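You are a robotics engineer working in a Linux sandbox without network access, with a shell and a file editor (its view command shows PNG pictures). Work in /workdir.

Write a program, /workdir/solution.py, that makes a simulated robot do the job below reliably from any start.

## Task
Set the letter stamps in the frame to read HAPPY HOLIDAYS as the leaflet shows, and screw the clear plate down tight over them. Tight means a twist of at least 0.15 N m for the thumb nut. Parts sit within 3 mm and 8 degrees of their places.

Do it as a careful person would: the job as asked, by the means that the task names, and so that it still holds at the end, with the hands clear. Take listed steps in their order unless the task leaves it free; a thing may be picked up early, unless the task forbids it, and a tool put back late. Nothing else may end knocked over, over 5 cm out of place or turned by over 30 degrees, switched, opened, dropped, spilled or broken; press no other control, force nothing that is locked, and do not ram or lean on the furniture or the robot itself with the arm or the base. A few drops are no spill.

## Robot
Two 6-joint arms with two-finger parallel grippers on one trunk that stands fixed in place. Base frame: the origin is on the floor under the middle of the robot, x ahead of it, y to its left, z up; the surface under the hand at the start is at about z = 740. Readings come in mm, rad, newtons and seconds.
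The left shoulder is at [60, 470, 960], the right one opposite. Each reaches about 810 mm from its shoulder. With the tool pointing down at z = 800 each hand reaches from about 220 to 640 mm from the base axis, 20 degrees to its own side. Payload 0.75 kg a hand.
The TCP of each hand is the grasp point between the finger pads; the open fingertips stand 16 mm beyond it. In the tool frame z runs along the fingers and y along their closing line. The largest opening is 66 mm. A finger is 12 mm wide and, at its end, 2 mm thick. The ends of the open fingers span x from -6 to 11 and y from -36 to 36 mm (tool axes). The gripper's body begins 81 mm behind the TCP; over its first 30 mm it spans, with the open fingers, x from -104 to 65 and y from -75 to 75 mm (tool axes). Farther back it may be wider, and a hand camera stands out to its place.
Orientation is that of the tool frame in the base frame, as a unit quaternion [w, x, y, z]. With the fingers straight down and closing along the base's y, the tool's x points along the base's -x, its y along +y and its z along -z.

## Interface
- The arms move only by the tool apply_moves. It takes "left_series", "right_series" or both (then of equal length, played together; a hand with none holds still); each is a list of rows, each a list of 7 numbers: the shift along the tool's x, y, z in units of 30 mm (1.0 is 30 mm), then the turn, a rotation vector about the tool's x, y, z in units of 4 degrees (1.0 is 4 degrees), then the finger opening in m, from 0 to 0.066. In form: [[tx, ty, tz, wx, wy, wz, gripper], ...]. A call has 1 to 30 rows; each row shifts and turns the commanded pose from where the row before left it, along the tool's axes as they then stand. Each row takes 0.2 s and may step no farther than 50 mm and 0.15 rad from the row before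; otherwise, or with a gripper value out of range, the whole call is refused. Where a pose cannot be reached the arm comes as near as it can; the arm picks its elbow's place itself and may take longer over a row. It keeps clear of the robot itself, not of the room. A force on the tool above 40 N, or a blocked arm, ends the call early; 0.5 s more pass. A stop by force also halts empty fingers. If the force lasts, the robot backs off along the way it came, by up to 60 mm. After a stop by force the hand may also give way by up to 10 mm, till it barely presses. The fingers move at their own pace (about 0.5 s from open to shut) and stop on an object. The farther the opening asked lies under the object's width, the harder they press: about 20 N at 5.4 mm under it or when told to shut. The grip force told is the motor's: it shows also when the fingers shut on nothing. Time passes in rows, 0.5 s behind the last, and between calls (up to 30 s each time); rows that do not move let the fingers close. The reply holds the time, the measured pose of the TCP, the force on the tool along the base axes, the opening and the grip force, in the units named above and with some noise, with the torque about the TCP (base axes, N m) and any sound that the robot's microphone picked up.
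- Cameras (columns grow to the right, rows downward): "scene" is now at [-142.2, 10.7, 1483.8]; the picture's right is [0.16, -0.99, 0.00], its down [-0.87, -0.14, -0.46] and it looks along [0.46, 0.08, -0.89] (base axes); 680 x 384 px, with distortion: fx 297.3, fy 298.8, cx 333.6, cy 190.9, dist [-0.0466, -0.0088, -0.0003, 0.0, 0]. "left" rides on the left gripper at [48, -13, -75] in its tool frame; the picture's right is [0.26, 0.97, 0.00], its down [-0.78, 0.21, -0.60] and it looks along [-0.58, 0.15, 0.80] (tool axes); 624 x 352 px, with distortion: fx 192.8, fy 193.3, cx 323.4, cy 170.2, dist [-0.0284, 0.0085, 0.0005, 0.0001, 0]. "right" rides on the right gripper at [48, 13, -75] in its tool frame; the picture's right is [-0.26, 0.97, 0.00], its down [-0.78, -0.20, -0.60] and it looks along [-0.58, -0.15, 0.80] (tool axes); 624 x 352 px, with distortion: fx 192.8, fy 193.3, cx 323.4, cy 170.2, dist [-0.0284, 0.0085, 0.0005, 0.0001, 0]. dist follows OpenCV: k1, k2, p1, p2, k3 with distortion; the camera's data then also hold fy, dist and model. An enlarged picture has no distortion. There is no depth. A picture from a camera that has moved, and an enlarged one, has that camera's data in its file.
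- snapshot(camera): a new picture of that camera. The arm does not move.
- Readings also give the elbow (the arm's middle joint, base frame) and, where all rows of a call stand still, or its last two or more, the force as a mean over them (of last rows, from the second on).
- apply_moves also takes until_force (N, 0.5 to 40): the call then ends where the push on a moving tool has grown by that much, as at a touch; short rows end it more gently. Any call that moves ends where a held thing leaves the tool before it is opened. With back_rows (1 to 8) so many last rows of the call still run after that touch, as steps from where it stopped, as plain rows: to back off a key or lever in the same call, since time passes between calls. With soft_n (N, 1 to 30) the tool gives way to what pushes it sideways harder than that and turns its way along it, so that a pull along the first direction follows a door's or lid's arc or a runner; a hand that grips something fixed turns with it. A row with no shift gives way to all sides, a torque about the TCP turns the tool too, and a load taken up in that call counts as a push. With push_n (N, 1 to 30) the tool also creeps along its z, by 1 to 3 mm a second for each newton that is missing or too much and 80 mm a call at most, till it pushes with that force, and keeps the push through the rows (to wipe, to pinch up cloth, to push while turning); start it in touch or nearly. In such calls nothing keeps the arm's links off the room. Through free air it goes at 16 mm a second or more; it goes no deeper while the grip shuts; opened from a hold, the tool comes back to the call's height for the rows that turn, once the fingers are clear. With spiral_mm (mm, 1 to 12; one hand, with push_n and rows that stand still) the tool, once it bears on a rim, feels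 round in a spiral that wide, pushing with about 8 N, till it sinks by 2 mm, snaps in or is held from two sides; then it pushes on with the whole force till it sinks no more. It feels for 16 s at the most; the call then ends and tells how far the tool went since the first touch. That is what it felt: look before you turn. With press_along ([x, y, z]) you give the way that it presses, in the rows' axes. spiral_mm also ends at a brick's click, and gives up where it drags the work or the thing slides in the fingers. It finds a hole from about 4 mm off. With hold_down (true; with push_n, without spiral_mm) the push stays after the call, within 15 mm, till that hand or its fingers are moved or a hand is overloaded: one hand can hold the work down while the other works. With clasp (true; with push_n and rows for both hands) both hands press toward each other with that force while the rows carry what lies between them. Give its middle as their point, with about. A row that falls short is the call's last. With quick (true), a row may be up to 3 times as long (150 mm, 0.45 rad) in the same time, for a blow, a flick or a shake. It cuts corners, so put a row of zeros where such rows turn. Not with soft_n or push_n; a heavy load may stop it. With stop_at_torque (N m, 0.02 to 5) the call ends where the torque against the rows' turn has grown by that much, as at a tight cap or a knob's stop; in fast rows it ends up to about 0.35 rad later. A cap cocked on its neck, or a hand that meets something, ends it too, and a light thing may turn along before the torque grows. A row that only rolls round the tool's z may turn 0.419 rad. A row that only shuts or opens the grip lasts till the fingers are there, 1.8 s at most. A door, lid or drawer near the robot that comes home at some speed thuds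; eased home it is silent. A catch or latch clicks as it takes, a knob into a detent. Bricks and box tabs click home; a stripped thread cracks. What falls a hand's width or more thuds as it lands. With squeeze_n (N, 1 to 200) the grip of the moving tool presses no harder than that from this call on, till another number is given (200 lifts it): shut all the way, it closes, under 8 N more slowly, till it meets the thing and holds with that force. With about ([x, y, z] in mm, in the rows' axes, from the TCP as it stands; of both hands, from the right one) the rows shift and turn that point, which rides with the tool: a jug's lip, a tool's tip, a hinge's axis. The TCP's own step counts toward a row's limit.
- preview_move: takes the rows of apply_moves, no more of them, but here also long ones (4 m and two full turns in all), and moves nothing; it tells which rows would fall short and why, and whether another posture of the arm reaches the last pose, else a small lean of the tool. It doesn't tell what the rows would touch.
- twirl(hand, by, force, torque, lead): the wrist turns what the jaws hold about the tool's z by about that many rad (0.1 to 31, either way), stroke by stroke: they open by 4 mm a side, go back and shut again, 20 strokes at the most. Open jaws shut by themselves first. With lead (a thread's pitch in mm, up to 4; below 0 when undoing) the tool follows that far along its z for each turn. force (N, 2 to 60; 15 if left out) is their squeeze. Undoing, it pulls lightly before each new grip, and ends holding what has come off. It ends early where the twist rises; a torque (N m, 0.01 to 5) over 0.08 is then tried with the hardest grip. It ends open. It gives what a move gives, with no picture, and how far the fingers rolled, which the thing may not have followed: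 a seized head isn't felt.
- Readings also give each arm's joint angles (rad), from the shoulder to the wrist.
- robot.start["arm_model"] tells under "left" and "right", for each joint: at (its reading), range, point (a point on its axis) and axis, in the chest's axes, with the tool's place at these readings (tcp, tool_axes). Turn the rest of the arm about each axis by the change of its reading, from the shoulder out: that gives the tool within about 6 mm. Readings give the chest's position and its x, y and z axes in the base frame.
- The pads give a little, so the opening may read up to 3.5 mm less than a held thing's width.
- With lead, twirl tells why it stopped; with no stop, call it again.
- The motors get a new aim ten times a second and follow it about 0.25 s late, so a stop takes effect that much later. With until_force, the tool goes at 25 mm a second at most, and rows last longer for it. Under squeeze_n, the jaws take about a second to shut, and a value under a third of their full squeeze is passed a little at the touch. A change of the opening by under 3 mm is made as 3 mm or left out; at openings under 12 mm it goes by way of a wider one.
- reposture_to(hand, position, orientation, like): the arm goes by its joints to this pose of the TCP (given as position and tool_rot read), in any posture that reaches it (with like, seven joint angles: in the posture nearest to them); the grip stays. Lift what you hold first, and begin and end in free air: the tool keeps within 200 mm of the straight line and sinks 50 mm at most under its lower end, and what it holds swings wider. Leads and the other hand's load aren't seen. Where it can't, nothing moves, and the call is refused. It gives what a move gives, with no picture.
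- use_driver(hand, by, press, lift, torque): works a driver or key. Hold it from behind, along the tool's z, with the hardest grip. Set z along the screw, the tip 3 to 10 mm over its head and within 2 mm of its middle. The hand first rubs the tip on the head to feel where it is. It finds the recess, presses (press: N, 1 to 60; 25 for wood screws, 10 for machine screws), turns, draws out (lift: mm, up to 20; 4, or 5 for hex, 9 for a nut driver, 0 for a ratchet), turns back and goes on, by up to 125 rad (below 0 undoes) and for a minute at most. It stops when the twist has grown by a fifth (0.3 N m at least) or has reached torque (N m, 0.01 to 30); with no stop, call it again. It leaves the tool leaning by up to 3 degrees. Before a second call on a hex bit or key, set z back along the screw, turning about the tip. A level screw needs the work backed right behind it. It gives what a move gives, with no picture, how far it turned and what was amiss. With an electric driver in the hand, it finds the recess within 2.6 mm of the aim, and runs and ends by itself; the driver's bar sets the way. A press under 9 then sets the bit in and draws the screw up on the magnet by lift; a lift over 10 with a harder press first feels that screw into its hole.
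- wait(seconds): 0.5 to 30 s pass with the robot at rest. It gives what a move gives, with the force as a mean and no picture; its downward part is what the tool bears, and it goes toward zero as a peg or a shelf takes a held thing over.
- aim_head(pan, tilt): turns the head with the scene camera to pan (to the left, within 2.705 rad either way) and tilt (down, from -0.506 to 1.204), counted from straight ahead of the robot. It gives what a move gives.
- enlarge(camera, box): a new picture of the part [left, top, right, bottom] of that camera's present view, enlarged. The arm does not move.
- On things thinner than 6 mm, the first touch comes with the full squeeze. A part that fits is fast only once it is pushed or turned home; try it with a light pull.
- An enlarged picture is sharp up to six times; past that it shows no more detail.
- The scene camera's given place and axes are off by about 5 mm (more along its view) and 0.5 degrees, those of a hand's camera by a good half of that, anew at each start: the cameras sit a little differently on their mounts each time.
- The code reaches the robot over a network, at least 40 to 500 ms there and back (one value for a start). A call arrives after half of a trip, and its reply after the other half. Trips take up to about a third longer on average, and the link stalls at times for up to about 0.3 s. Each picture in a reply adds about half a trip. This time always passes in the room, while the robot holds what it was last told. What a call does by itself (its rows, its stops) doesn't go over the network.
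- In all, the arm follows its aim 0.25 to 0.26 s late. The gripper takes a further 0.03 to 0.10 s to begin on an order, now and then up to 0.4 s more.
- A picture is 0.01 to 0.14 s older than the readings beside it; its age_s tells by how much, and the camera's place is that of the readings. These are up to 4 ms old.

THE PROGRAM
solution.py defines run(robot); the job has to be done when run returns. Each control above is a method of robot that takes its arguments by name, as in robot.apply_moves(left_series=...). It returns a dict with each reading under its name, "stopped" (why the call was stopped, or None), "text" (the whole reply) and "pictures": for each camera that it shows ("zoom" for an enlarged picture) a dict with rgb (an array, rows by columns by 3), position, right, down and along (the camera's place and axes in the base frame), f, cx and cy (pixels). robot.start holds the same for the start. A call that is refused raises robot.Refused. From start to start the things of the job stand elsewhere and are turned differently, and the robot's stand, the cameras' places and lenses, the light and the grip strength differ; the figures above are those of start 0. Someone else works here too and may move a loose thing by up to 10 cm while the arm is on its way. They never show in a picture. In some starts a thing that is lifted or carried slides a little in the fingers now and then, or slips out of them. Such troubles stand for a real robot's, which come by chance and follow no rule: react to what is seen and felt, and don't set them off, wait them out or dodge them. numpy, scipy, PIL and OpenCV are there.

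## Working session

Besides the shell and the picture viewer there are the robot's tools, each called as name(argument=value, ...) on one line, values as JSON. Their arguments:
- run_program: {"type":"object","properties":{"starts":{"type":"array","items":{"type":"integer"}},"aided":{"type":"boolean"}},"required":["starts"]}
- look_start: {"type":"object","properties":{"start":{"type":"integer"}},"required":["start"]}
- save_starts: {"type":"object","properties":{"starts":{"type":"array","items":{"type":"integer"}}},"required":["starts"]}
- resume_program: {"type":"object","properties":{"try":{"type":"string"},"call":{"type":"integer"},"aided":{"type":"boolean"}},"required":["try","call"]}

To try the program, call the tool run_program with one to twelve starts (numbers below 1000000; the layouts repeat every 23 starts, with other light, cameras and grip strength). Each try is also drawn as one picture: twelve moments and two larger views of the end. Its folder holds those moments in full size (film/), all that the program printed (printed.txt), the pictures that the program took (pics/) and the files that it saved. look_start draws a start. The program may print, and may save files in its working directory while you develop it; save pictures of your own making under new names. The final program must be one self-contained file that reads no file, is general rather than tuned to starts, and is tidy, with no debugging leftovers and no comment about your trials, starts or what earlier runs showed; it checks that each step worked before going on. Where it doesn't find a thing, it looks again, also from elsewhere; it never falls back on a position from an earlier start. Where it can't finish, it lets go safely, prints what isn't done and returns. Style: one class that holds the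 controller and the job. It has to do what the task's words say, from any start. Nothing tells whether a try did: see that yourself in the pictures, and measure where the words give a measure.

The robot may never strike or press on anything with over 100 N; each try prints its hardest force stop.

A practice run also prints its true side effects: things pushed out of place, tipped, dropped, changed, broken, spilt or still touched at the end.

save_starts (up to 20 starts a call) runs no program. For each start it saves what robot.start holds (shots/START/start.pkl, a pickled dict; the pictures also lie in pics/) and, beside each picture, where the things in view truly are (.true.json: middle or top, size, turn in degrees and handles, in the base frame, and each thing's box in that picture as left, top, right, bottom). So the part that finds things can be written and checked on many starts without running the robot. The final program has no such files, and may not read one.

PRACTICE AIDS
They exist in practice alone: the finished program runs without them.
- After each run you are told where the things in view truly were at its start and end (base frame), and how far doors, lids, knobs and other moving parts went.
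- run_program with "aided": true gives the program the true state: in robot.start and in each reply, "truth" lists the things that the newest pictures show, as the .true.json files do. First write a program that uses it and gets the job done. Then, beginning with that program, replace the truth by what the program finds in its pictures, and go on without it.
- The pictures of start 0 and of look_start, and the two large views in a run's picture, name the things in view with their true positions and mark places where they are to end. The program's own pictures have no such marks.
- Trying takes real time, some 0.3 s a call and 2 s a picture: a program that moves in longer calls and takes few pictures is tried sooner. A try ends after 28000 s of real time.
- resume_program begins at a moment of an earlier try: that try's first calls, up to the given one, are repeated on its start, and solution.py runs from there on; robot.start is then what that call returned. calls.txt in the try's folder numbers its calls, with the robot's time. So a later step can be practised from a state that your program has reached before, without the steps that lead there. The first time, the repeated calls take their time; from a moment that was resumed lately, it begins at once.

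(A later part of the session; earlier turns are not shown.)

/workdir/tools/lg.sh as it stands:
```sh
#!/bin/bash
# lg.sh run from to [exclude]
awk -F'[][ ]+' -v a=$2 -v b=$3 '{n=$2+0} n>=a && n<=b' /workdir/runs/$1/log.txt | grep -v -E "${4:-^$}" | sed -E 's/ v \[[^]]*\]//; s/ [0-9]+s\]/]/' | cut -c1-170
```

```bash
cd /workdir; cat dev/src/40_survey.py
```

```text
    # ---------------------------------------------------------------- finding the things

    def around(self, view, point, radius, but=None):
        """The known things that may hide something at this point from the view, and the hand that took it."""
        eye, found = view.pose[:3, 3], []
        for thing in self.things:
            if thing is not but and thing.pose is not None:
                share = np.clip((thing.pose[:3, 3] - point) @ (eye - point) / norm(eye - point) ** 2, 0, 1)
                if norm(point + share * (eye - point) - thing.pose[:3, 3]) < radius + thing.model.radius:
                    found.append(thing)
        return found + view.fingers

    def floor(self, point, sunk=False):
        """The height that a thing rests at here; a sunk one hangs by its head in a hole of the rack or the frame."""
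        for fixture in (self.frame, self.rack, self.tray):
            if fixture.pose is not None:
                local = apply(inv(fixture.pose), [point[0], point[1], fixture.pose[2, 3]])[0]
                if (abs(local[:2]) < fixture.model.solids[0].points[:, :2].max(0)).all():
                    return fixture.pose[2, 3] - (16 if sunk and fixture is not self.tray else 0)
        return TABLE

    def find_fixture(self, view, thing):
        """Look for the frame, the rack, the tray or the leaflet all over the overview."""
        middle, radius, headings = (480, 0), 420, np.arange(0, thing.model.period, 3 * DEG)
        if thing is self.leaflet:
            middle, radius, headings = (700, 0), 250, np.arange(-130, -50, 2) * DEG
        elif any(part.seat is not None for part in self.parts) and thing is self.frame:
            headings = heading(thing.last) + np.arange(-81, 82, 3) * DEG
        guesses = shift(*middle, TABLE) @ turn("z", headings) @ thing.model.rests[0]
        sighting = self.match(view, thing.model, guesses, radius, [], FLAT, coarse=2)
        if sighting.score > 0.35:
            self.adopt(thing, sighting)

    def colour_spots(self, view, thing):
        """Pixels where a patch of a part's colour stands out that no known thing accounts for, the likeliest first."""
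        size = view.f / (view.pose[2, 3] - TABLE) * 2.5
        small = cv2.resize(view.rgb, None, fx=1 / size, fy=1 / size, interpolation=cv2.INTER_AREA)
        alike = self.likeness(view, small, thing.model.colour).astype(np.float32)
        spots = cv2.GaussianBlur(alike, (0, 0), 2.5)
        if thing is not self.plate:
            spots -= 0.7 * cv2.GaussianBlur(alike, (0, 0), 8)
        found = []
        for row, column in np.argwhere((spots >= cv2.dilate(spots, np.ones((7, 7)))) & (spots > 0.1)):
            pixel = (np.array([column, row]) + 0.5) * size - 0.5
            point = self.cast(view, pixel, TABLE + 20)
            ends = np.array([self.cast(view, pixel, self.floor(point) + 5), view.pose[:3, 3]])
            others = [(apply(inv(other.pose), ends), other.model.solids[0]) for other in self.around(view, point, 15, thing)]
            if (STAND_FRONT < point[0] < TABLE_END and abs(point[1]) < TABLE_SIDE + 100
                    and not any(self.screened(ends[:1], ends[1], body, 0)[0] for ends, body in others)):
                near = thing.last is not None and norm(point - thing.last[:3, 3]) < 130
                found.append((spots[row, column] * (2 if near else 1 if abs(point[1]) < TABLE_SIDE else 0.2), pixel))
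        return [pixel for _, pixel in sorted(found, key=lambda spot: -spot[0])]

    def find_part(self, view, thing):
        """Look for a stamp, a nut or the plate all over the overview, upright first."""
        model, best, spots = thing.model, Bag(score=0.0), self.colour_spots(view, thing)
        headings = np.arange(0, model.period, min(10 * DEG, 5 / model.radius))
        for pixels, rests in ((spots[:8], model.rests[:1]), (spots[:8], model.rests[1:]), (spots[8:40], model.rests)):
            for pixel in pixels:
                point = self.cast(view, pixel, TABLE + 20)
                others = self.around(view, point, model.radius, thing)
                for rest in rests:
                    sunk = model.glyph is not None and rest is model.rests[0]
                    floor = self.floor(point, sunk) + (12 if thing is self.plate and self.floor(point) > TABLE else 0)
                    x, y, _ = self.cast(view, pixel, floor + rest[2, 3])
                    turns = headings if abs(rest[2, 2]) > 0.5 else np.arange(0, 2 * np.pi, 10 * DEG)
                    sighting = self.match(view, model, shift(x, y, floor) @ turn("z", turns) @ rest,
                                          6 + model.radius / 3, others, LEVEL)
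                    if sighting.score > best.score:
                        best = sighting
                if best.score > 0.65:
                    break
            if best.score > 0.55:
                break
        if best.score > 0.33:
            self.adopt(thing, best)

    def seek(self, thing):
        """Look for a lost part with the hands' cameras, from where it was last seen outward."""
        start = WORK_PLACE if thing.last is None else thing.last[:2, 3]
        for x, y in [start, *SEEK_PLACES[np.argsort(norm(SEEK_PLACES - start, axis=1))]]:
            arm = self.nearer_arm(y)
            for pose in self.viewpoints(arm, (x, y, TABLE), 2):
                self.travel(arm, pose)
                wide = self.hand_view(arm, oblong(260, 260, TABLE, x, y), 0)
                for pixel in self.colour_spots(wide, thing)[:2]:
                    point = self.cast(wide, pixel, self.floor(self.cast(wide, pixel, TABLE + 20)) + 20)
                    thing.pose = shift(*point)
                    if self.inspect(self.hand_view(arm, point[None], thing.model.radius + 20), thing, 12, 0.5):
                        return
                    thing.pose = None

    def nearer_arm(self, y):
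        return self.arms[int(y < 0)]

    def adopt(self, thing, sighting):
        """Take over a sighting, turned to the quarter in which the letter has read best so far."""
        same = thing.pose is not None and apart(thing.pose, sighting.pose)[1] < 30 * DEG
        thing.votes = thing.votes * same + sighting.votes
        quarter = int(np.argmax(thing.votes + [0.03, 0, 0, 0]))
        thing.pose, thing.votes = sighting.pose @ turn("z", quarter * np.pi / 2), np.roll(thing.votes, -quarter)
        if thing is self.frame:
            for part in self.parts:
                if part.seat is not None:
                    part.pose = thing.pose @ part.seat

    def survey(self):
        """Check with the head camera that all things are where they were, and find those that are not."""
        view = self.overview()
        for thing in self.fixtures:
            if thing.pose is None or not self.confirm(view, thing):
                self.lose(thing)
                self.find_fixture(view, thing)
        for part in self.parts:
            covered = part.seat is not None and self.plate.seat is not None
            if part.pose is not None and not covered and not self.holder(part) and not self.confirm(view, part):
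                self.lose(part)
        for part in sorted(self.parts, key=lambda part: part.model.name in ("stamp I", "stamp Y", "thumb nut")):
            if part.pose is None and part.misses < 2:
                self.find_part(view, part)

    def confirm(self, view, thing):
        others = self.around(view, thing.pose[:3, 3], thing.model.radius + 8, thing)
        sighting = self.match(view, thing.model, thing.pose[None], 8, others, FLAT)
        return sighting.score > 0.35 and apart(sighting.pose, thing.pose)[0] < 7

    def level(self, thing):
        """The pose of a fixture, set flat on the table."""
        return shift(*thing.pose[:2, 3], TABLE) @ turn("z", heading(thing.pose)) @ thing.model.rests[0]

    @staticmethod
    def tumbles(model, limit):
        """All spins of a part about its axis, with that axis tipped every way by up to the limit."""
        step = min(15 * DEG, 7 / model.radius)
        tilts, ways = np.transpose([(tilt, way) for tilt in np.linspace(0, limit, round(limit / step / 1.3) + 1)
                                    for way in np.linspace(0, 2 * np.pi, int(4.8 * np.sin(tilt) / step) + 2)[1:]])
        tips = turn("z", ways) @ turn("x", tilts) @ turn("z", -ways)
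        return (tips[:, None] @ turn("z", np.arange(0, model.period, step))).reshape(-1, 4, 4)

    def measure(self, view, thing, trials, others, least, enough=0.55, model=None):
        """Match a thing from ever wider trials of guesses, radius and slack. True if it is found."""
        best = Bag(score=0.0)
        for guesses, radius, slack in trials:
            sighting = self.match(view, model or thing.model, guesses, radius, others, slack)
            if sighting.score > best.score + 0.13:
                best = sighting
            if best.score > enough:
                break
        if best.score > least:
            self.adopt(thing, best)
        return best.score > least

    def inspect(self, view, thing, radius, least=0.4):
        """Measure a resting part in a hand's view. False if it is not near where it was thought to be."""
        model, middle = thing.model, shift(*thing.pose[:3, 3])
        spins = turn("z", np.arange(-4, 5) * min(5 * DEG, 3 / model.radius))
        trials = [(middle @ spins @ inv(middle) @ thing.pose, radius, RESTING),
                  *((thing.pose @ self.tumbles(model, limit * DEG), radius + 4, FREE)
                    for limit in ((0, 14) if thing is self.plate else (20, 180)))]
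        others = self.around(view, middle[:3, 3], model.radius + radius, thing)
        found = self.measure(view, thing, trials, others, least)
        if found and model.ends and thing.seat is None:
            self.check_ends(view, thing, others)
        sight = view.pose[:3, 3] - thing.pose[:3, 3]
        too_low = max(TABLE - 1 - apply(thing.pose, model.corners)[:, 2].min(), 0)
        thing.pose = shift(*sight * too_low / max(sight[2], 50)) @ thing.pose
        return found

    def check_ends(self, view, nut, others):
        """A nut's outline is the same either way up: tell from the hole in the end that faces the camera which way it lies."""
        eye = apply(inv(nut.pose), view.pose[:3, 3])[0]
        ways = nut.pose @ turn("x", np.pi * (np.array([eye[2], -eye[2]]) < 0))
        plain, sunk = (self.fit(view, end, way, others, FREE / 15)[1] for end, way in zip(nut.model.ends, ways))
        if abs(eye[2]) > 0.4 * norm(eye) and max(plain, sunk) > 0.4:
            nut.pose = ways[int(sunk > plain - 0.23)]

    def inspect_frame(self, view, near, radius):
        """Measure the frame, with the stamps that are set in it, in a hand's view of a point along it."""
        spins = turn("z", np.linspace(-1, 1, 2 * int(radius / 4) + 1) * radius / 2 * DEG)
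        guesses = self.level(self.frame) @ shift(near) @ spins @ shift(-near)
        model = self.frame_model([stamp.seat[:2, 3] for stamp in self.stamps if stamp.seat is not None])
        others = [other for other in self.around(view, self.frame.pose[:3, 3], 130, self.frame)
                  if other.model.glyph is None or other.seat is None]
        slack = np.sqrt(FLAT * LEVEL)
        trials = [(guesses, radius, slack), (self.level(self.frame)[None], 0, slack), (guesses, radius + 8, slack)]
        if not self.measure(view, self.frame, trials, others, 0.4, 0.75, model):
            self.lose(self.frame)
        self.check(self.frame.pose is not None, "the frame is not where it was")

    def inspect_grip(self, view, arm):
        """Measure in a hand's view how the held part sits in its fingers. False if it is not to be seen."""
        thing, pads = arm.held, shift(3, 0, 13)
        swings = turn("y", np.arange(-45, 46, 1.5 if thing is self.plate else 5) * DEG)
        trials = [(thing.pose[None], 3, FREE), (self.tool(arm) @ pads @ swings @ inv(pads) @ arm.grip, 8, FREE),
                  (thing.pose @ self.tumbles(thing.model, 0 if thing is self.plate else 40 * DEG), 8, FREE)]
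        seen = self.measure(view, thing, trials, view.fingers, 0.35, model=Bag(**{**vars(thing.model), "colour": None}))
        arm.grip = inv(self.tool(arm)) @ thing.pose
        return seen

    # ---------------------------------------------------------------- calibration

    def calibrate_mount(self, arm):
        """Find where a hand's camera truly sits and what cast it has, from its picture of the fingers over the table."""
        arm.gap, arm.cast = 66.0, None
        self.travel(arm, shift(340, 230 * arm.side, 1000) @ turn("y", np.pi))
        view = self.hand_view(arm, apply(self.tool(arm), oblong(20, 80, 5)), 12)
        fingers = view.fingers[0]
        slack = np.array([5, 5, 5, 0.002, 0.002, 0.002])
        depths = shift(*np.outer(view.pose[:3, 2], np.linspace(-10, 10, 9)))
        sighting = self.match(view, fingers.model, depths @ fingers.pose, 8, [], slack)
        self.check(sighting.score > 0.3, f"the {arm.name} hand's camera does not see its fingers")
        arm.mount, arm.cast = inv(sighting.pose) @ view.pose, view.white[:2]

    def viewpoints(self, arm, point, count):
        """Well spread tool poses from which a hand's camera has a point on the table in view."""
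        yaw, lean, aside, distance = np.reshape(np.meshgrid(
            np.arange(-180, 180, 20) * DEG, np.array([-20, 0, 20, 35]) * DEG, np.array([15, 30]) * DEG, [210, 300]), (4, -1))
        poses = (shift(*point) @ turn("z", yaw) @ turn("y", np.pi - lean)
                 @ shift(distance * np.sin(aside) - 48, 0, 75 - distance * np.cos(aside)))
        joints = self.solve(arm, poses)
        room = self.headroom(self.ground().wide, poses, self.hand_points(66))
        usable = self.within(joints, -0.15) & (room > 50) & (poses[:, 2, 3] > TABLE + 110)
        poses, joints, lean = poses[usable], joints[usable] * [3, 2, 1, 1, 1, 1], lean[usable]
        chosen = list(np.argsort(abs(joints[:, 5]) + abs(lean))[:1])
        while len(chosen) < min(count, len(poses)):
            chosen.append(norm(joints[:, None] - joints[chosen], axis=2).min(1).argmax())
        return poses[sorted(chosen, key=lambda i: joints[i, 5])]

    def look_around(self, fixtures):
        """Views of the fixtures from many postures of both arms."""
        looks = []
        for i, arm in enumerate(self.arms):
            for k, thing in enumerate(fixtures):
                if thing.pose is not None and (thing is self.frame or thing.pose[1, 3] * arm.side > 0):
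                    for pose in self.viewpoints(arm, thing.pose[:3, 3], 5 if thing is self.frame else 2):
                        self.travel(arm, pose)
                        view = self.hand_view(arm, apply(thing.pose, thing.model.corners), 25)
                        looks.append((i, k, arm.joints, view))
        return looks

    def calibrate_arms(self):
        """Find each joint's offset, and where the fixtures truly stand. Each round matches the views from the last one's result."""
        fixtures = [self.frame, self.rack, self.tray]
        guesses = np.array([np.eye(4) if thing.pose is None else self.level(thing) for thing in fixtures])
        looks, x = self.look_around(fixtures), np.zeros(36)

        def unpack(x):
            skews = [shift(z=15) @ from_vector(v * np.repeat([0.7, 0.005], 3)) @ shift(z=-15) for v in x[12:24].reshape(2, 6)]
            places = shift(12 * x[24:27], 12 * x[27:30], x[30:33] * [0.3, 1, 1]) @ guesses @ turn("z", x[33:] * DEG)
            return x[:12].reshape(2, 6) * JOINT_ERROR, skews, places

        def misses(x):
            offsets, skews, places = unpack(x)
            errors = [to_vector(inv(places[k]) @ self.forward(self.arms[i], joints + offsets[i]) @ skews[i] @ seen)
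                      / np.repeat([0.8, 0.003], 3) / (2 if k else 1) for i, k, joints, seen in sights]
            return np.r_[np.ravel(errors), x]

        for radius in (45, 20, 8):
            (offsets, skews, places), sights = unpack(x), []
            for i, k, joints, view in looks:
                tool = view.fingers[0].pose = self.forward(self.arms[i], joints + offsets[i]) @ skews[i]
                view.pose, spins = tool @ self.arms[i].mount, turn("z", np.linspace(-1, 1, 9) * radius / 6 * DEG)
                sighting = self.match(view, fixtures[k].model, places[k] @ spins, radius, view.fingers, FREE * 3)
                if sighting.score > 0.5 + radius / 450:
                    pose, _ = self.fit(view, fixtures[k].model, sighting.pose, view.fingers, FREE * 3)
                    sights.append((i, k, joints, inv(tool) @ pose))
            x = least_squares(misses, x, loss="soft_l1").x
        offsets, skews, places = unpack(x)
        for i, arm in enumerate(self.arms):
            self.check(sum(sight[0] == i for sight in sights) > 3, f"the {arm.name} hand's camera does not see the frame")
            arm.offsets, arm.mount = offsets[i], skews[i] @ arm.mount
        self.calibrate_head([(fixtures[k], places[k]) for k in {sight[1] for sight in sights}])

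    def calibrate_head(self, places):
        """Correct the head camera's pose so that it sees things where the hands have found them, and set them there."""
        seen = np.vstack([apply(inv(self.head) @ thing.pose, oblong(200, 100, 0)) for thing, _ in places])
        found = np.vstack([apply(inv(self.head) @ place, oblong(200, 100, 0)) for _, place in places])
        slack = np.array([6, 6, 9, 0.01, 0.01, 0.01])

        def misses(x):
            moved = apply(inv(from_vector(x * slack)), found)
            return np.r_[(moved[:, :2] / moved[:, 2:] * seen[:, 2:] - seen[:, :2]).ravel() / 1.5, x]

        self.head_error = self.head @ from_vector(least_squares(misses, np.zeros(6)).x * slack) @ inv(self.head)
        for thing, place in places:
            thing.pose = place

    def prepare(self):
        """Calibrate the cameras and the arms, and find all things."""
        self.robot.aim_head(pan=0.0, tilt=0.9)
        self.head = self.camera_pose(self.robot.snapshot(camera="scene")["pictures"]["scene"])
        self.head_error = np.eye(4)
        for thing in self.things:
            vars(thing).update(vars(self.make_thing(thing.model)))
        for arm in self.arms:
            self.anchor(arm)
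        for arm in self.arms:
            self.calibrate_mount(arm)
        view = self.overview()
        for thing in self.fixtures:
            self.find_fixture(view, thing)
        self.check(self.frame.pose is not None, "the frame is not to be seen")
        self.calibrate_arms()
        places = [(thing, thing.pose) for thing in self.fixtures[:3] if thing.pose is not None]
        self.lose(self.leaflet)
        self.survey()
        self.check(all(thing.pose is None or apart(thing.pose, place)[0] < 12 for thing, place in places),
                   "things were moved meanwhile")
```

```bash
cd /workdir; cat dev/src/50_plan.py dev/src/70_job.py
```

```text
    # ---------------------------------------------------------------- planning

    @staticmethod
    def pinch(lean, depth, aside=3.2):
        """The tool on a point, leaning about its closing line, with the fingertips so far beyond the point.

        The middle of the pads lies aside of the axis that the tool rolls about.
        """
        return turn("y", np.pi - lean) @ shift(-aside, 0, depth - 16.5)

    def grasps(self, model):
        """The tool poses on a part that take it by its sides, how wide it is there, and what each costs."""
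        sides, leans, depths = np.reshape(np.meshgrid(
            np.arange(len(model.sides)), np.arange(-180, 180, 10) * DEG, [3.5, 0.5, -2.5]), (3, -1))
        ways, widths = (np.array(column)[sides.astype(int)] for column in zip(*model.sides))
        poses = ways @ self.pinch(leans, depths, 0.0 if model is self.nuts[0].model else 3.2)
        return poses, widths, (3.5 - depths) ** 2 / 9 + widths - model.width

    def strain(self, arm, poses, ground, width, steepest=STEEPEST):
        """What it costs to open the hand around this width at each pose: infinite out of reach, or where it would touch."""
        lean = np.arccos(np.clip(-poses[..., 2, 2], -1, 1))
        usable = (lean < steepest) & (abs(poses[..., 2, 1]) < 0.4)
        usable[usable] = self.within(self.solve(arm, poses[usable]))
        poses, points = poses[usable], self.finger_points(np.broadcast_to(width, usable.shape)[usable] + 10)
        joints = self.solve(arm, poses)
        margins = np.minimum(joints - JOINT_LOW, JOINT_HIGH - joints) / [0.3, 0.1, 0.4, 0.4, 0.35, 0.2]
        fingers, beside = (self.headroom(heights, poses, points) for heights in (ground.tight, ground.wide))
        body = self.headroom(ground.wide, poses, self.body_points())
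        cost = ((lean[usable] / 0.6) ** 2 + 3 * (np.maximum(1 - margins, 0) ** 2).sum(-1) + np.maximum(3 - fingers, 0)
                + np.clip(-beside / 6, 0, 1) + np.maximum(15 - body, 0) / 4)
        costs = np.full(usable.shape, np.inf)
        costs[usable] = np.where((fingers > -0.5) & (body > 0), cost, np.inf)
        return costs

    @staticmethod
    def distances(taken):
        """For each cell of the map, how far off the nearest taken cell is."""
        return cv2.distanceTransform(np.uint8(~taken), cv2.DIST_L2, 5) * MAP_CELL

    def stops(self, thing, rests, places, keep_clear=(), room=15):
        """Poses for a part on the free patches of table nearest to some places, with so much room around it if there is."""
        ground = self.ground(thing)
        taken = ground.heights > TABLE
        taken[tuple(self.cells(np.reshape(keep_clear, (-1, 3))).T)] = True
        spots = np.reshape(np.meshgrid(np.arange(240, 560, 10), np.arange(-480, 490, 10)), (2, -1)).T
        free = self.distances(taken)[tuple(self.cells(spots).T)]
        spots = spots[free >= min(thing.model.radius + room, 0.85 * free.max())]
        spots = np.unique(spots[norm(spots[:, None] - places, axis=2).argmin(0)], axis=0)
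        poses = np.reshape([shift(*spot, TABLE) @ turn("z", np.arange(24) * np.pi / 12) @ rest
                            for spot in spots for rest in rests], (-1, 4, 4))
        return poses[self.headroom(ground.wide, poses, thing.model.points) > -2]

    def holder(self, thing):
        return next((arm for arm in self.arms if arm.held is thing), None)

    def plan(self, thing, goals):
        """The next step on the cheapest way of a part to one of its goals, by way of the table where need be.

        For a resting part that is an arm and a grasp, for a held part a pose to put it at. None if there is no way.
        At a goal the part is held by its narrow sides, and best so that the hand's camera sees it from the side.
        As a last resort, a resting part is taken askew.
        """
        if len(goals) == 0:
            return None
        model, ground, holder = thing.model, self.ground(thing), self.holder(thing)
        grasps, widths, prices = self.grasps(model)
        for rests, skews, enough in (([], [0], REGRASP_COST + 1), (model.rests[:1], [0], np.inf),
                                     (model.rests, [0, -0.4, 0.4], np.inf)):
            poses = np.vstack([goals, self.stops(thing, rests, STOP_PLACES)])
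            final = np.arange(len(poses)) < len(goals)
            limits = np.where(final[:, None] & (widths > model.width), 0, STEEPEST)
            batches = np.array_split(np.arange(len(poses)), len(poses) // 16 + 1)
            costs = np.array([np.vstack([self.strain(arm, poses[batch, None] @ grasps, ground, widths, limits[batch])
                                         for batch in batches]) for arm in self.arms])
            costs[:, final] += self.overlook(goals[:, None] @ grasps)
            values = np.where(final, 0, np.inf)
            for _ in range(4):
                onward = (costs + values[:, None]).min(1) + prices
                values = np.minimum(values, (costs + onward[:, None]).min((0, 2)) + REGRASP_COST)
            if holder:
                tools = poses @ inv(holder.grip)
                limits = np.where(final & (self.gap(holder) > model.width + 2), 0, STEEPEST + 0.1)
                totals = values + self.strain(holder, tools, ground, self.gap(holder), limits) + final * self.overlook(tools)
                step = Bag(arm=holder, pose=poses[totals.argmin()], final=final[totals.argmin()])
            else:
                middle, extra = shift(*thing.pose[:3, 3]), 12 * np.abs(skews)[:, None]
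                tools = (middle @ turn("z", skews) @ inv(middle) @ thing.pose)[:, None] @ grasps
                totals = onward[:, None] + extra + [self.strain(arm, tools, ground, widths + extra)
                                                    + np.minimum(2 * apart(self.tool(arm), tools)[1] + arm.parked, 1)
                                                    for arm in self.arms]
                i, j, k = np.unravel_index(totals.argmin(), totals.shape)
                step = Bag(arm=self.arms[i], pose=tools[j, k], width=widths[k] + extra[j, 0], cost=totals.min())
            if totals.min() < enough:
                return step
        return None

    @staticmethod
    def overlook(tools):
        """What it costs that the hand leans so that its camera sees only the top of the part in it."""
        return 30 * np.maximum(tools[..., 2, 0] - 0.1, 0)

    @staticmethod
    def off_work_place(poses):
        """How far each pose of the frame is from those that it is best worked on in."""
        across = abs(wrap(heading(poses) - np.pi / 2, np.pi))
        return norm(np.maximum(abs(poses[..., :2, 3] - WORK_PLACE) - [8, 12], 0), axis=-1) + 150 * np.maximum(across - 0.1, 0)

    @staticmethod
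    def trails():
        """How the frame follows a post that is drawn along: each post, and its poses after each step in each direction."""
        posts, bearings = np.reshape(np.meshgrid(STUDS, np.arange(24) * np.pi / 12), (2, -1))
        step, axle = 15.0, 80.0
        half_turn = turn("z", step / 2 * np.sign(posts) * np.sin(bearings) / (abs(posts) + axle))
        trails = [half_turn @ shift(step * np.cos(bearings), step * np.sin(bearings) * axle / (abs(posts) + axle)) @ half_turn]
        for _ in range(13):
            trails.append(trails[-1] @ trails[0])
        return posts, np.stack(trails, 1)

    def plan_haul(self):
        """A way for the frame to its work place, as stages of a post to draw and the poses that the frame passes."""
        posts, trails = self.trails()
        rim = np.vstack([np.linspace(a, b, 12) for a, b in zip(oblong(230, 90, 0), np.roll(oblong(230, 90, 0), 1, 0))])
        maps = np.dstack([self.distances(self.heights(things) > TABLE) for things in (self.fixtures[1:], self.loose_parts())])

        def clearances(poses):
            cells = self.cells(apply(poses, rim))
            return maps[cells[..., 0], cells[..., 1]].min(-2)

        least = min(15.0, clearances(self.frame.pose)[0] - 2)
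        shoulders = np.array([arm.shoulder[:2, 3] for arm in self.arms])[:, None, None, None]
        beam, finished = [Bag(pose=self.level(self.frame), cost=0.0, stages=[])], []
        for _ in range(5):
            starts = np.array([way.pose for way in beam])
            poses = np.concatenate([np.broadcast_to(starts[:, None, None], (len(beam), len(posts), 1, 4, 4)),
                                    starts[:, None, None] @ trails], 2)
            fixed, parts = np.moveaxis(np.array([clearances(ways) for ways in poses]), -1, 0)
            hands = (poses @ shift(posts[:, None]))[..., :2, 3]
            reached = (norm(hands - shoulders, axis=-1) < 625) & (hands[..., 0] > STAND_FRONT + 55)
            usable = np.logical_and.accumulate((fixed > least) & reached, -1).any(0)
            usable[..., 1:] &= abs(heading(trails)) < 50 * DEG
            tolls = 15 + np.maximum(25 - fixed, 0) + np.maximum(20 - parts, 0)
            costs = np.array([way.cost for way in beam])[:, None, None] + 100 + np.cumsum(tolls, -1)
            off = self.off_work_place(poses)
            merits = np.where(usable, costs + 6 * off, np.inf)
            merits[..., 0] = np.inf
            order = np.argsort(merits, None)[:np.isfinite(merits).sum()]
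            places = np.c_[poses[..., :2, 3].reshape(-1, 2) / 20, heading(poses).ravel() / 0.15].round()
            order = order[np.sort(np.unique(places[order], axis=0, return_index=True)[1])][:70]
            beam = [Bag(pose=poses[i, j, k], cost=costs[i, j, k], off=off[i, j, k],
                        stages=beam[i].stages + [(posts[j], poses[i, j, :k + 1])])
                    for i, j, k in zip(*np.unravel_index(order, merits.shape))]
            finished += beam
            if not beam:
                break
        return min(finished, key=lambda way: way.cost + 40 * way.off).stages if finished else []

    # ---------------------------------------------------------------- the job

    def find_lost(self):
        """Look for what is missing, with the head camera and then from elsewhere with the hands."""
        for _ in range(3):
            lost = [thing for thing in [self.frame] + self.parts if thing.pose is None]
            if not lost:
                return
            self.survey()
            for part in self.parts:
                if part.pose is None:
                    self.seek(part)
        raise LookupError(f"the {lost[0].model.name} is not to be found")

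    def recover(self, afresh):
        """Get the hands clear after a step has gone wrong. To start afresh, they also put down what they hold."""
        for arm in self.arms:
            if not arm.parked and self.tool(arm)[2, 3] < TABLE + 100:
                self.rise(arm, 20) if arm.held else self.let_go(arm)
        if afresh:
            self.free_hands()

    def attempt(self, step, *arguments):
        """Do a step, and try again where it goes wrong, unless the arms keep running into something."""
        for tries in range(14):
            try:
                if tries:
                    self.recover(afresh=tries % 4 == 0)
                if step != self.prepare:
                    self.find_lost()
                return step(*arguments)
            except self.troubles as error:
                trouble = error
            if self.bumps > 3:
                break
        raise trouble

    def withdraw(self):
        """Put down what is held and take both hands away, as far as that can be done."""
        for step, argument in [(self.recover, True), (self.recover, True), *((self.park, arm) for arm in self.arms)]:
            with suppress(*self.troubles):
                step(argument)

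    def do_job(self):
        """The stamps in the leaflet's order, a look that all still sit, then the plate and both nuts."""
        stamps = [([stamp for stamp in self.stamps if stamp.model.name[-1] == letter], (x, y, 7)) for letter, x, y in POCKETS]
        plate, studs = ([self.plate], self.plate.model.places[0]), self.nuts[0].model.places
        try:
            self.attempt(self.prepare)
            self.attempt(self.haul_frame, 12)
            for stamp in stamps:
                self.attempt(self.set_part, *stamp)
            self.attempt(self.survey)
            for part in [*stamps, plate]:
                self.attempt(self.set_part, *part)
            for stud in studs:
                self.attempt(self.screw_on, stud)
            print("Done. Twist on the nuts:", ", ".join(f"{twist:.2f} N m" for twist in self.twists.values()))
        except (LookupError, *self.troubles) as trouble:
            undone = [parts[0].model.name for parts, place in [*stamps, plate] if not self.seated_at(place)]
            undone += ["thumb nut" for stud in studs if stud not in self.twists]
            print(f"Stopped, as {trouble}. Not done: {', '.join(undone)}.")
        finally:
            self.withdraw()


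def run(robot):
    StampSetter(robot).do_job()
```

```bash
cd /workdir; cat dev/src/60_handle.py
```

```text
    # ---------------------------------------------------------------- handling

    def reach_to(self, arm, pose, across):
        self.glide(arm, pose)
        self.settle(arm, pose, across)

    def rise(self, arm, height=HOVER):
        self.glide(arm, shift(z=height) @ self.tool(arm), free=False)

    def grip(self, arm, pose, width, least):
        """Come straight down to a pose from above it, and shut the fingers on something between these widths."""
        arm.gap = width + 10
        self.reach_to(arm, shift(z=HOVER - 10) @ pose, 1.5)
        self.glide(arm, pose, 5.0)
        self.check(apart(self.tool(arm), shift(z=-2.5) @ pose)[0] < 8.5, "the fingers are held up")
        self.settle(arm, pose, 0.9)
        self.check(least - 4 < self.set_gap(arm, 0.0) < width + 3, "the fingers have missed it")

    def let_go(self, arm):
        arm.held = None
        if arm.gap == 0:
            self.set_gap(arm, min(self.gap(arm) + 11, 66))
        self.rise(arm)

    def approach(self, thing, step):
        """Bring a hand over the planned grasp on a resting part, or without one to a view of it. Returns the arm."""
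        arm = step.arm if step else self.nearer_arm(thing.pose[1, 3])
        poses = [shift(z=HOVER) @ step.pose] if step else self.viewpoints(arm, thing.pose[:3, 3], 1)
        self.check(len(poses), "it is out of reach")
        self.free_hands()
        arm.gap = 56.0
        self.travel(arm, poses[0])
        return arm

    def look_at(self, view, thing, radius):
        """Measure a resting part in a hand's view; it is lost if it is not there."""
        thing.misses = 0 if self.inspect(view, thing, radius) else thing.misses + 1
        if thing.misses:
            self.lose(thing)
        self.check(not thing.misses, "it is not where it was")

    def look_at_grip(self, arm):
        return self.inspect_grip(self.hand_view(arm, apply(arm.held.pose, arm.held.model.corners), 8), arm)

    def pick(self, thing, goals):
        """Look at a resting part from close by, and lift it by the grasp that suits its way to a goal."""
        step = self.plan(thing, goals)
        for looks in range(4):
            arm, before = self.approach(thing, step), thing.pose
            self.look_at(self.hand_view(arm, apply(thing.pose, thing.model.corners), 14), thing, 14)
            distance, angle = apart(before, thing.pose)
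            if looks and distance < 5 and angle < 8 * DEG:
                step.pose = thing.pose @ inv(before) @ step.pose
            else:
                step = self.plan(thing, goals)
            self.check(step, "no grasp leads to its place")
            if step.arm is arm and apart(self.tool(arm), step.pose)[1] < 22 * DEG:
                self.grip(arm, step.pose, step.width, thing.model.width)
                arm.held, arm.grip, thing.seat = thing, inv(self.tool(arm)) @ thing.pose, None
                self.rise(arm)
                return self.check(self.look_at_grip(arm), "it is not to be seen in the fingers")
        self.check(False, "no grasp holds good")

    def put_down(self, arm, pose):
        """Set the held part on the table."""
        self.look_at_grip(arm)
        thing, quarters = arm.held, pose @ turn("z", np.arange(4) * np.pi / 2)
        pose = quarters[apart(thing.pose, quarters)[1].argmin()]
        self.reach_to(arm, shift(z=5) @ pose @ inv(arm.grip), 1.2)
        self.glide(arm, shift(z=-2) @ pose @ inv(arm.grip), 2.5, free=False)
        thing.pose = shift(*(thing.pose - pose)[:2, 3]) @ pose
        self.let_go(arm)

    def free_hands(self):
        """Put what the hands hold on a free patch of table, just as it hangs and best away from the frame."""
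        for arm in self.arms:
            if arm.held:
                rest = shift(*-arm.held.pose[:3, 3]) @ arm.held.pose
                rest[2, 3] = -apply(rest, arm.held.model.corners)[:, 2].min()
                poses = self.stops(arm.held, [rest], np.vstack([STOP_PLACES, ASIDE_PLACES]), room=25)
                costs = self.strain(arm, poses @ inv(arm.grip), self.ground(arm.held), self.gap(arm), np.pi / 2)
                costs += 10 * (norm(poses[:, :2, 3] - WORK_PLACE, axis=1) < 250)
                self.travel(arm, shift(z=HOVER) @ poses[costs.argmin()] @ inv(arm.grip))
                self.put_down(arm, poses[costs.argmin()])

    def carry(self, thing, goals, height):
        """Bring a part over one of its goals, setting it down for a new grasp as needed. Returns the arm and that goal."""
        for _ in range(5):
            if not self.holder(thing):
                self.pick(thing, goals)
            step = self.plan(thing, goals)
            if not step:
                self.free_hands()
                continue
            self.travel(step.arm, shift(z=height if step.final else HOVER) @ step.pose @ inv(step.arm.grip))
            if step.final:
                return step.arm, step.pose
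            self.put_down(step.arm, step.pose)
        self.check(False, "no grasp leads to its place")

    def loose_parts(self):
        return [part for part in self.parts if part.seat is None and part.pose is not None]

    def aside_poses(self, part, keep_clear=()):
        return self.stops(part, part.model.rests[:1], ASIDE_PLACES, keep_clear, 45)

    def set_aside(self, part, keep_clear=()):
        self.put_down(*self.carry(part, self.aside_poses(part, keep_clear), HOVER))

    def choose(self, parts, goals):
        """The loose one of these parts that is easiest to bring to a goal. Its neighbours are moved if need be."""
        loose = [part for part in parts if part.seat is None]
        self.check(loose, "there is none left")
        for part in loose:
            if self.holder(part):
                return part
        for _ in range(4):
            steps = [self.plan(part, goals) for part in loose]
            if any(steps):
                return loose[np.argmin([step.cost if step else np.inf for step in steps])]
            spot = loose[0].pose[:3, 3]
            near = [part for part in self.loose_parts() if part is not loose[0]
                    and norm(part.pose[:3, 3] - spot) < 70 + part.model.radius and self.plan(part, self.aside_poses(part, spot))]
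            if not near:
                break
            self.set_aside(min(near, key=lambda part: norm(part.pose[:3, 3] - spot) - part.model.radius), spot)
        return loose[0]

    # ---------------------------------------------------------------- bringing the frame near

    def draw_frame(self, post, path):
        """Take the frame by a post and draw it along a path, as far as one grasp lasts."""
        ways, leans = np.reshape(np.meshgrid(np.arange(0, 360, 15) * DEG, np.arange(-20, 41, 10) * DEG), (2, -1))
        grasps, ground = shift(post, 0, 7.5) @ turn("z", ways) @ self.pinch(leans, 3.5), self.ground(self.frame)
        costs = np.array([self.strain(arm, path[:, None] @ grasps, ground, 20) for arm in self.arms])
        costs = np.maximum.accumulate(costs, 1)
        pull = np.diff(apply(path[[0, -1]], [post, 0, 0])[:, 0], axis=0)[0]
        sideways = abs((path[len(path) // 2] @ grasps)[:, :3, 0] @ pull / norm(pull))
        i, k = np.unravel_index((np.minimum(costs, 20).mean(1) + 2 * sideways).argmin(), costs[:, 0].shape)
        arm, grasp, path = self.arms[i], grasps[k], path[np.isfinite(costs[i, :, k])]
        self.check(len(path) > 1, "no hand reaches the post")
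        arm.gap = 56.0
        self.travel(arm, shift(z=HOVER + 15) @ path[0] @ grasp)
        self.look_at_post(arm, post, 12)
        path = self.frame.pose @ inv(path[0]) @ path
        self.grip(arm, path[0] @ grasp, 16, 16)
        fine = np.array([a @ from_vector(to_vector(inv(a) @ b) * share) for a, b in zip(path, path[1:]) for share in (0.5, 1)])
        self.lose(self.frame)
        self.drive(arm, self.solve(arm, fine @ grasp), free=False)
        self.adopt(self.frame, Bag(pose=self.tool(arm) @ inv(grasp), votes=0))
        self.let_go(arm)
        self.look_at_post(arm, post, 20)

    def look_at_post(self, arm, post, radius):
        self.inspect_frame(self.hand_view(arm, apply(self.frame.pose, oblong(130, 90, 0, post / 2)), radius), post, radius)

    def haul_frame(self, near_enough):
        """Bring the frame to its work place, or as near as it will go, first setting aside the parts in its way."""
        area = np.reshape(np.meshgrid(np.linspace(-115, 115, 24), np.linspace(-45, 45, 10), [0]), (3, -1)).T
        for _ in range(20):
            off = self.off_work_place(self.frame.pose)
            stages = self.plan_haul() if off > near_enough else []
            if not stages or self.off_work_place(stages[-1][1][-1]) > off - 5:
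                return
            self.free_hands()
            swept = apply(np.vstack([path for _, path in stages]), area).reshape(-1, 3)
            in_way = next((part for part in self.loose_parts() if norm(swept[:, :2] - part.pose[:2, 3], axis=1).min() < 25
                           and self.plan(part, self.aside_poses(part, swept))), None)
            if in_way:
                self.set_aside(in_way, swept)
            else:
                self.draw_frame(*stages[0])

    # ---------------------------------------------------------------- setting parts in the frame

    @staticmethod
    def seats(model, places):
        spins = turn("z", np.arange(0, 2 * np.pi - 0.01, model.period))
        return (shift(*np.transpose(places))[:, None] @ spins).reshape(-1, 4, 4)

    def seated_at(self, place):
        return next((part for part in self.parts if part.seat is not None and norm(part.seat[:3, 3] - place) < 1), None)

    def look_at_seat(self, arm, thing, seat, radius):
        """Measure the frame around a seat in it, and the part in the fingers if there is one. Returns the view."""
        corners = thing.model.corners
        view = self.hand_view(arm, np.vstack([apply(thing.pose, corners), apply(self.frame.pose @ seat, corners)]), 28)
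        if arm.held:
            self.check(self.inspect_grip(view, arm), "it is not to be seen in the fingers")
        self.inspect_frame(view, seat[0, 3], radius)
        return view

    def line_up(self, arm, seat, height):
        """Hold the part so far above its seat, lined up by eye. Returns the tool's pose with the part seated.

        The aim lies a little toward the shoulder, as the hand strays outward going down; it wanders while the part sticks.
        """
        aim = turn("z", arm.joints[0]) @ (shift(-0.5) @ turn("z", 2.4 * self.sticks) @ [0.7 * (self.sticks % 5) ** 0.5, 0, 0, 1])
        for radius, across in ((8, 1.2), (3, 0.6)):
            self.look_at_seat(arm, arm.held, seat, radius)
            choices = shift(*aim[:3]) @ self.frame.pose @ self.seats(arm.held.model, [seat[:3, 3]]) @ inv(arm.grip)
            distances, angles = apart(self.tool(arm), shift(z=height) @ choices)
            seated = choices[angles.argmin()]
            self.check(angles.min() < 16 * DEG and self.within(self.solve(arm, seated), 0.04), "it has turned in the fingers")
            if distances[angles.argmin()] > 3:
                self.glide(arm, shift(z=height) @ seated, 5.0)
            self.settle(arm, shift(z=height) @ seated, across, 0.6 * across / arm.held.model.radius)
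            self.check(apart(self.tool(arm), shift(z=height) @ seated)[0] < 6, "it is held up")
        return seated

    def confirm_seat(self, arm, part):
        """Look at a part on the frame, and count it as set if it sits in one of its seats."""
        self.look_at(self.look_at_seat(arm, part, inv(self.frame.pose) @ part.pose, 7), part, 6)
        seats = self.seats(part.model, part.model.places)
        off = to_vector(inv(self.frame.pose @ seats) @ part.pose)
        off = np.c_[norm(off[:, :2], axis=1), abs(off[:, 2]), norm(off[:, 3:5], axis=1), abs(off[:, 5])]
        part.seat = next(iter(seats[(off < part.model.play).all(1)]), None)

    def clear_frame(self):
        """Look at each loose part that lies on the frame, and take it off unless it sits in its seat."""
        for part in self.loose_parts():
            if not self.holder(part) and (abs((inv(self.frame.pose) @ part.pose)[:2, 3]) < [120, 50]).all():
                self.confirm_seat(self.approach(part, self.plan(part, self.aside_poses(part))), part)
                if part.seat is None:
                    self.set_aside(part)

    def set_part(self, parts, place):
        """Set one of these parts at a place in the frame, unless one sits there."""
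        self.clear_frame()
        if self.seated_at(place):
            return
        if self.plate.seat is None:
            self.haul_frame(30)
        model = parts[0].model
        goals = self.frame.pose @ self.seats(model, [place])
        part = self.choose(parts, goals)
        arm, goal = self.carry(part, goals, model.descent[0] + 17)
        seated = self.line_up(arm, inv(self.frame.pose) @ goal, model.descent[0])
        self.sticks += 1
        for height in model.descent[1:]:
            self.glide(arm, shift(z=height) @ seated, 2.5, free=False)
            self.check(self.tool(arm)[2, 3] - seated[2, 3] < height + 6.3, "it does not go down")
        self.sticks = 0
        self.let_go(arm)
        self.confirm_seat(arm, part)
        self.check(self.seated_at(place), "it does not sit right")

    # ---------------------------------------------------------------- screwing the nuts down

    def over_nut(self, arm, nut, roll, aside=0.0):
        """The tool on a nut's flats from straight above, with the wrist rolled about so far."""
        flats = np.array([way for way, _ in nut.model.sides])
        poses = shift(*nut.pose[:3, 3]) @ turn("z", heading(nut.pose)) @ flats @ self.pinch(0, 4, aside)
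        return poses[abs(self.solve(arm, poses)[:, 5] - roll).argmin()]

    def take_nut(self, arm, nut, roll, aside=0.0):
        """Look at a nut on its stud, note where the frame has crept to with it, and shut the fingers on it."""
        self.look_at(self.hand_view(arm, apply(nut.pose, nut.model.corners), 14), nut, 8)
        seen = nut.pose
        self.adopt(self.frame, Bag(pose=shift(*(seen - self.frame.pose @ nut.seat)[:2, 3]) @ self.frame.pose, votes=0))
        nut.pose = seen
        pose = self.over_nut(arm, nut, roll, aside)
        distance, angle = apart(self.tool(arm), pose)
        if distance > 3 or angle > 3 * DEG:
            self.glide(arm, pose, 6.0)
        self.settle(arm, pose, 0.9, 2 * DEG)
        self.check(abs(self.set_gap(arm, 0.0) - nut.model.width) < 3.5, "the fingers have missed it")

    def run_down(self, arm, nut):
        """Turn a nut stroke by stroke till it bears on the plate, or will go no farther."""
        stroke, snug = 10 * nut.model.period, False
        for _ in range(14):
            self.take_nut(arm, nut, -stroke / 2)
            left, was_snug = nut.pose[2, 3] - NUT_HOME, snug
            if left > 5:
                self.glide(arm, shift(z=-1.5) @ self.tool(arm), free=False)
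            snug = self.roll(arm, stroke, 0.3 if left > 2 and not was_snug else 0.07, stop_at_torque=0.1)
            self.set_gap(arm, nut.model.width + 13)
            if snug:
                self.anchor(arm)
            if snug and (left < 2.5 or was_snug):
                return
            self.roll(arm, -stroke / 2 - arm.joints[5], 0.4)
        self.check(False, "the nut does not run down")

    def tighten(self, arm, nut):
        """Take a nut in the middle of the pads and wind up the twist on it in small steps. Returns the most that it bore."""
        self.take_nut(arm, nut, min(arm.joints[5], 2.0), 3.2)
        most = 0.0
        for _ in range(20):
            stopped = self.roll(arm, 0.012, 0.1)
            most = max(most, self.twist(arm))
            if stopped or most > 1.5 * TIGHT or self.twist(arm) < most - 0.13:
                break
        self.set_gap(arm, nut.model.width + 13)
        self.anchor(arm)
        return most

    def screw_on(self, place):
        """Set a nut on a stud and screw it down tight."""
        self.set_part(self.nuts, place)
        nut = self.seated_at(place)
        strains = [self.strain(arm, self.over_nut(arm, nut, 0)[None], self.ground(nut), nut.model.width)[0] for arm in self.arms]
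        arm = self.arms[np.argmin(strains)] if np.isfinite(min(strains)) else self.nearer_arm(nut.pose[1, 3])
        arm.gap = nut.model.width + 13
        self.travel(arm, shift(z=HOVER) @ self.over_nut(arm, nut, -5 * nut.model.period))
        self.run_down(arm, nut)
        twists = []
        while len(twists) < 4 and max(twists, default=0) < 1.3 * TIGHT:
            twists.append(self.tighten(arm, nut))
        self.check(max(twists) >= TIGHT, "the nut does not get tight")
        self.rise(arm)
        self.confirm_seat(arm, nut)
        self.check(nut.seat is not None and nut.pose[2, 3] < NUT_HOME + 3, "the nut is not down")
        self.twists[place] = max(twists)
```

```bash
cd /workdir; cat tools/ls.sh; cat dev/r1.py; cat dev/sv.py; ls runs/040_start202 | head -30; grep -n "DROPPING\|TROUBLE\|trouble" runs/040_start202/log.txt | head -40
```

```text
#!/bin/bash
# short log: ls.sh run from to [exclude]
/workdir/tools/lg.sh $1 $2 $3 "settle|sink|gap [1-6]|grip True|overview|roll|NUT left|m[0-9]+ frame${4:+|$4}" | sed -E 's/thumb nut/N/; s/ +\[[-0-9., ]+\] [0-9.]+s$//; s/ d \[.*$//' | cut -c1-100
from sv import *
run='035_start88';G=groups(run);print(len(G))
S,v=replay(run,len(G)-1,-1)
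O=[t for t in S.stamps if t.model.name=='stamp O'][0];S.lose(O)
om=S.match
def m(*a,**k):
    r=om(*a,**k);print('  %.2f'%r.score,PT(r.pose) if r.score else '');return r
S.match=m;print([S.cast(v,p,760)[:2].round() for p in S.colour_spots(v,O)]);S.find_part(v,O)
from dv import *
import re,os
from wrap import PT
def groups(run):
    fs=sorted(glob.glob(f'/workdir/runs/{run}/pics/*_zoom.json'),key=lambda f:int(os.path.basename(f).split('_')[0]))
    fs=[f[:-5] for f in fs if json.load(open(f))['position'][2]>1400]
    return [fs[i:i+8] for i in range(0,len(fs),8)]
def states(run): return sorted(glob.glob(f'/workdir/runs/{run}/state[0-9]*.pkl'),key=lambda f:int(re.findall(r'\d+',f)[-1]))
def replay(run,g=1,state=1,cls=StampSetter):
    S=cls(Bag(Refused=KeyError,start=load('/workdir/shots/0/start.pkl')));d=load(states(run)[state])
    for t,v in zip(S.things,d['things']): vars(t).update(v)
    vars(S).update(d['rest']);tiles=iter(groups(run)[g])
    for a in S.arms: a.parked=True
    S.zoom=lambda *a:pic(next(tiles));v=S.overview();S.overview=lambda:v
    return S,v
if __name__=='__main__':
    S,v=replay(sys.argv[1])
    S.plate.pose=None
    om=S.match
    def m(*a,**k):
        r=om(*a,**k);print('  %.2f'%r.score,PT(r.pose) if r.score else '');return r
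    S.match=m;print([S.cast(v,p,760)[:2].round() for p in S.colour_spots(v,S.plate)]);S.find_part(v,S.plate)
calls.txt
film
film.png
log.txt
ov
pics
printed.txt
solution.py
state.pkl
state0.pkl
state155.pkl
state180.pkl
state205.pkl
state225.pkl
state246.pkl
state271.pkl
state313.pkl
state357.pkl
state400.pkl
state421.pkl
state445.pkl
state467.pkl
state82.pkl
trace.pkl
62:[94 188s] !!! DROPPING thumb nut [299.6, -279.6, 781.2] y-0.1 t0.5
63:[97 192s] !!! TROUBLE it slipped out of the fingers
368:[377 709s] !!! TROUBLE it does not go down
383:[387 722s] !!! TROUBLE it does not go down
523:[497 909s] !!! DROPPING stamp Y [347.4, 18.9, 830.6] y-73.9 t0.5
524:[500 912s] !!! TROUBLE it slipped out of the fingers
539:[522 971s] !!! DROPPING clear plate [379.0, -417.6, 802.5] y9.7 t0.4
540:[525 974s] !!! TROUBLE it slipped out of the fingers
569:[560 1050s] !!! TROUBLE it is not where it was
577:[575 1109s] !!! TROUBLE it is not where it was
599:[599 1180s] !!! TROUBLE it is not where it was
630:[633 1275s] !!! TROUBLE it is not where it was
652:[658 1350s] !!! TROUBLE it is not where it was
708:[727 1553s] !!! TROUBLE the fingers have missed it
719:[735 1576s] !!! TROUBLE the fingers have missed it
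726:[740 1587s] !!! TROUBLE it is not where it was
735:[754 1639s] !!! TROUBLE no grasp leads to its place
742:[757 1654s] !!! TROUBLE no grasp leads to its place
747:[760 1670s] !!! TROUBLE no grasp leads to its place
754:[763 1680s] !!! TROUBLE no grasp leads to its place
```

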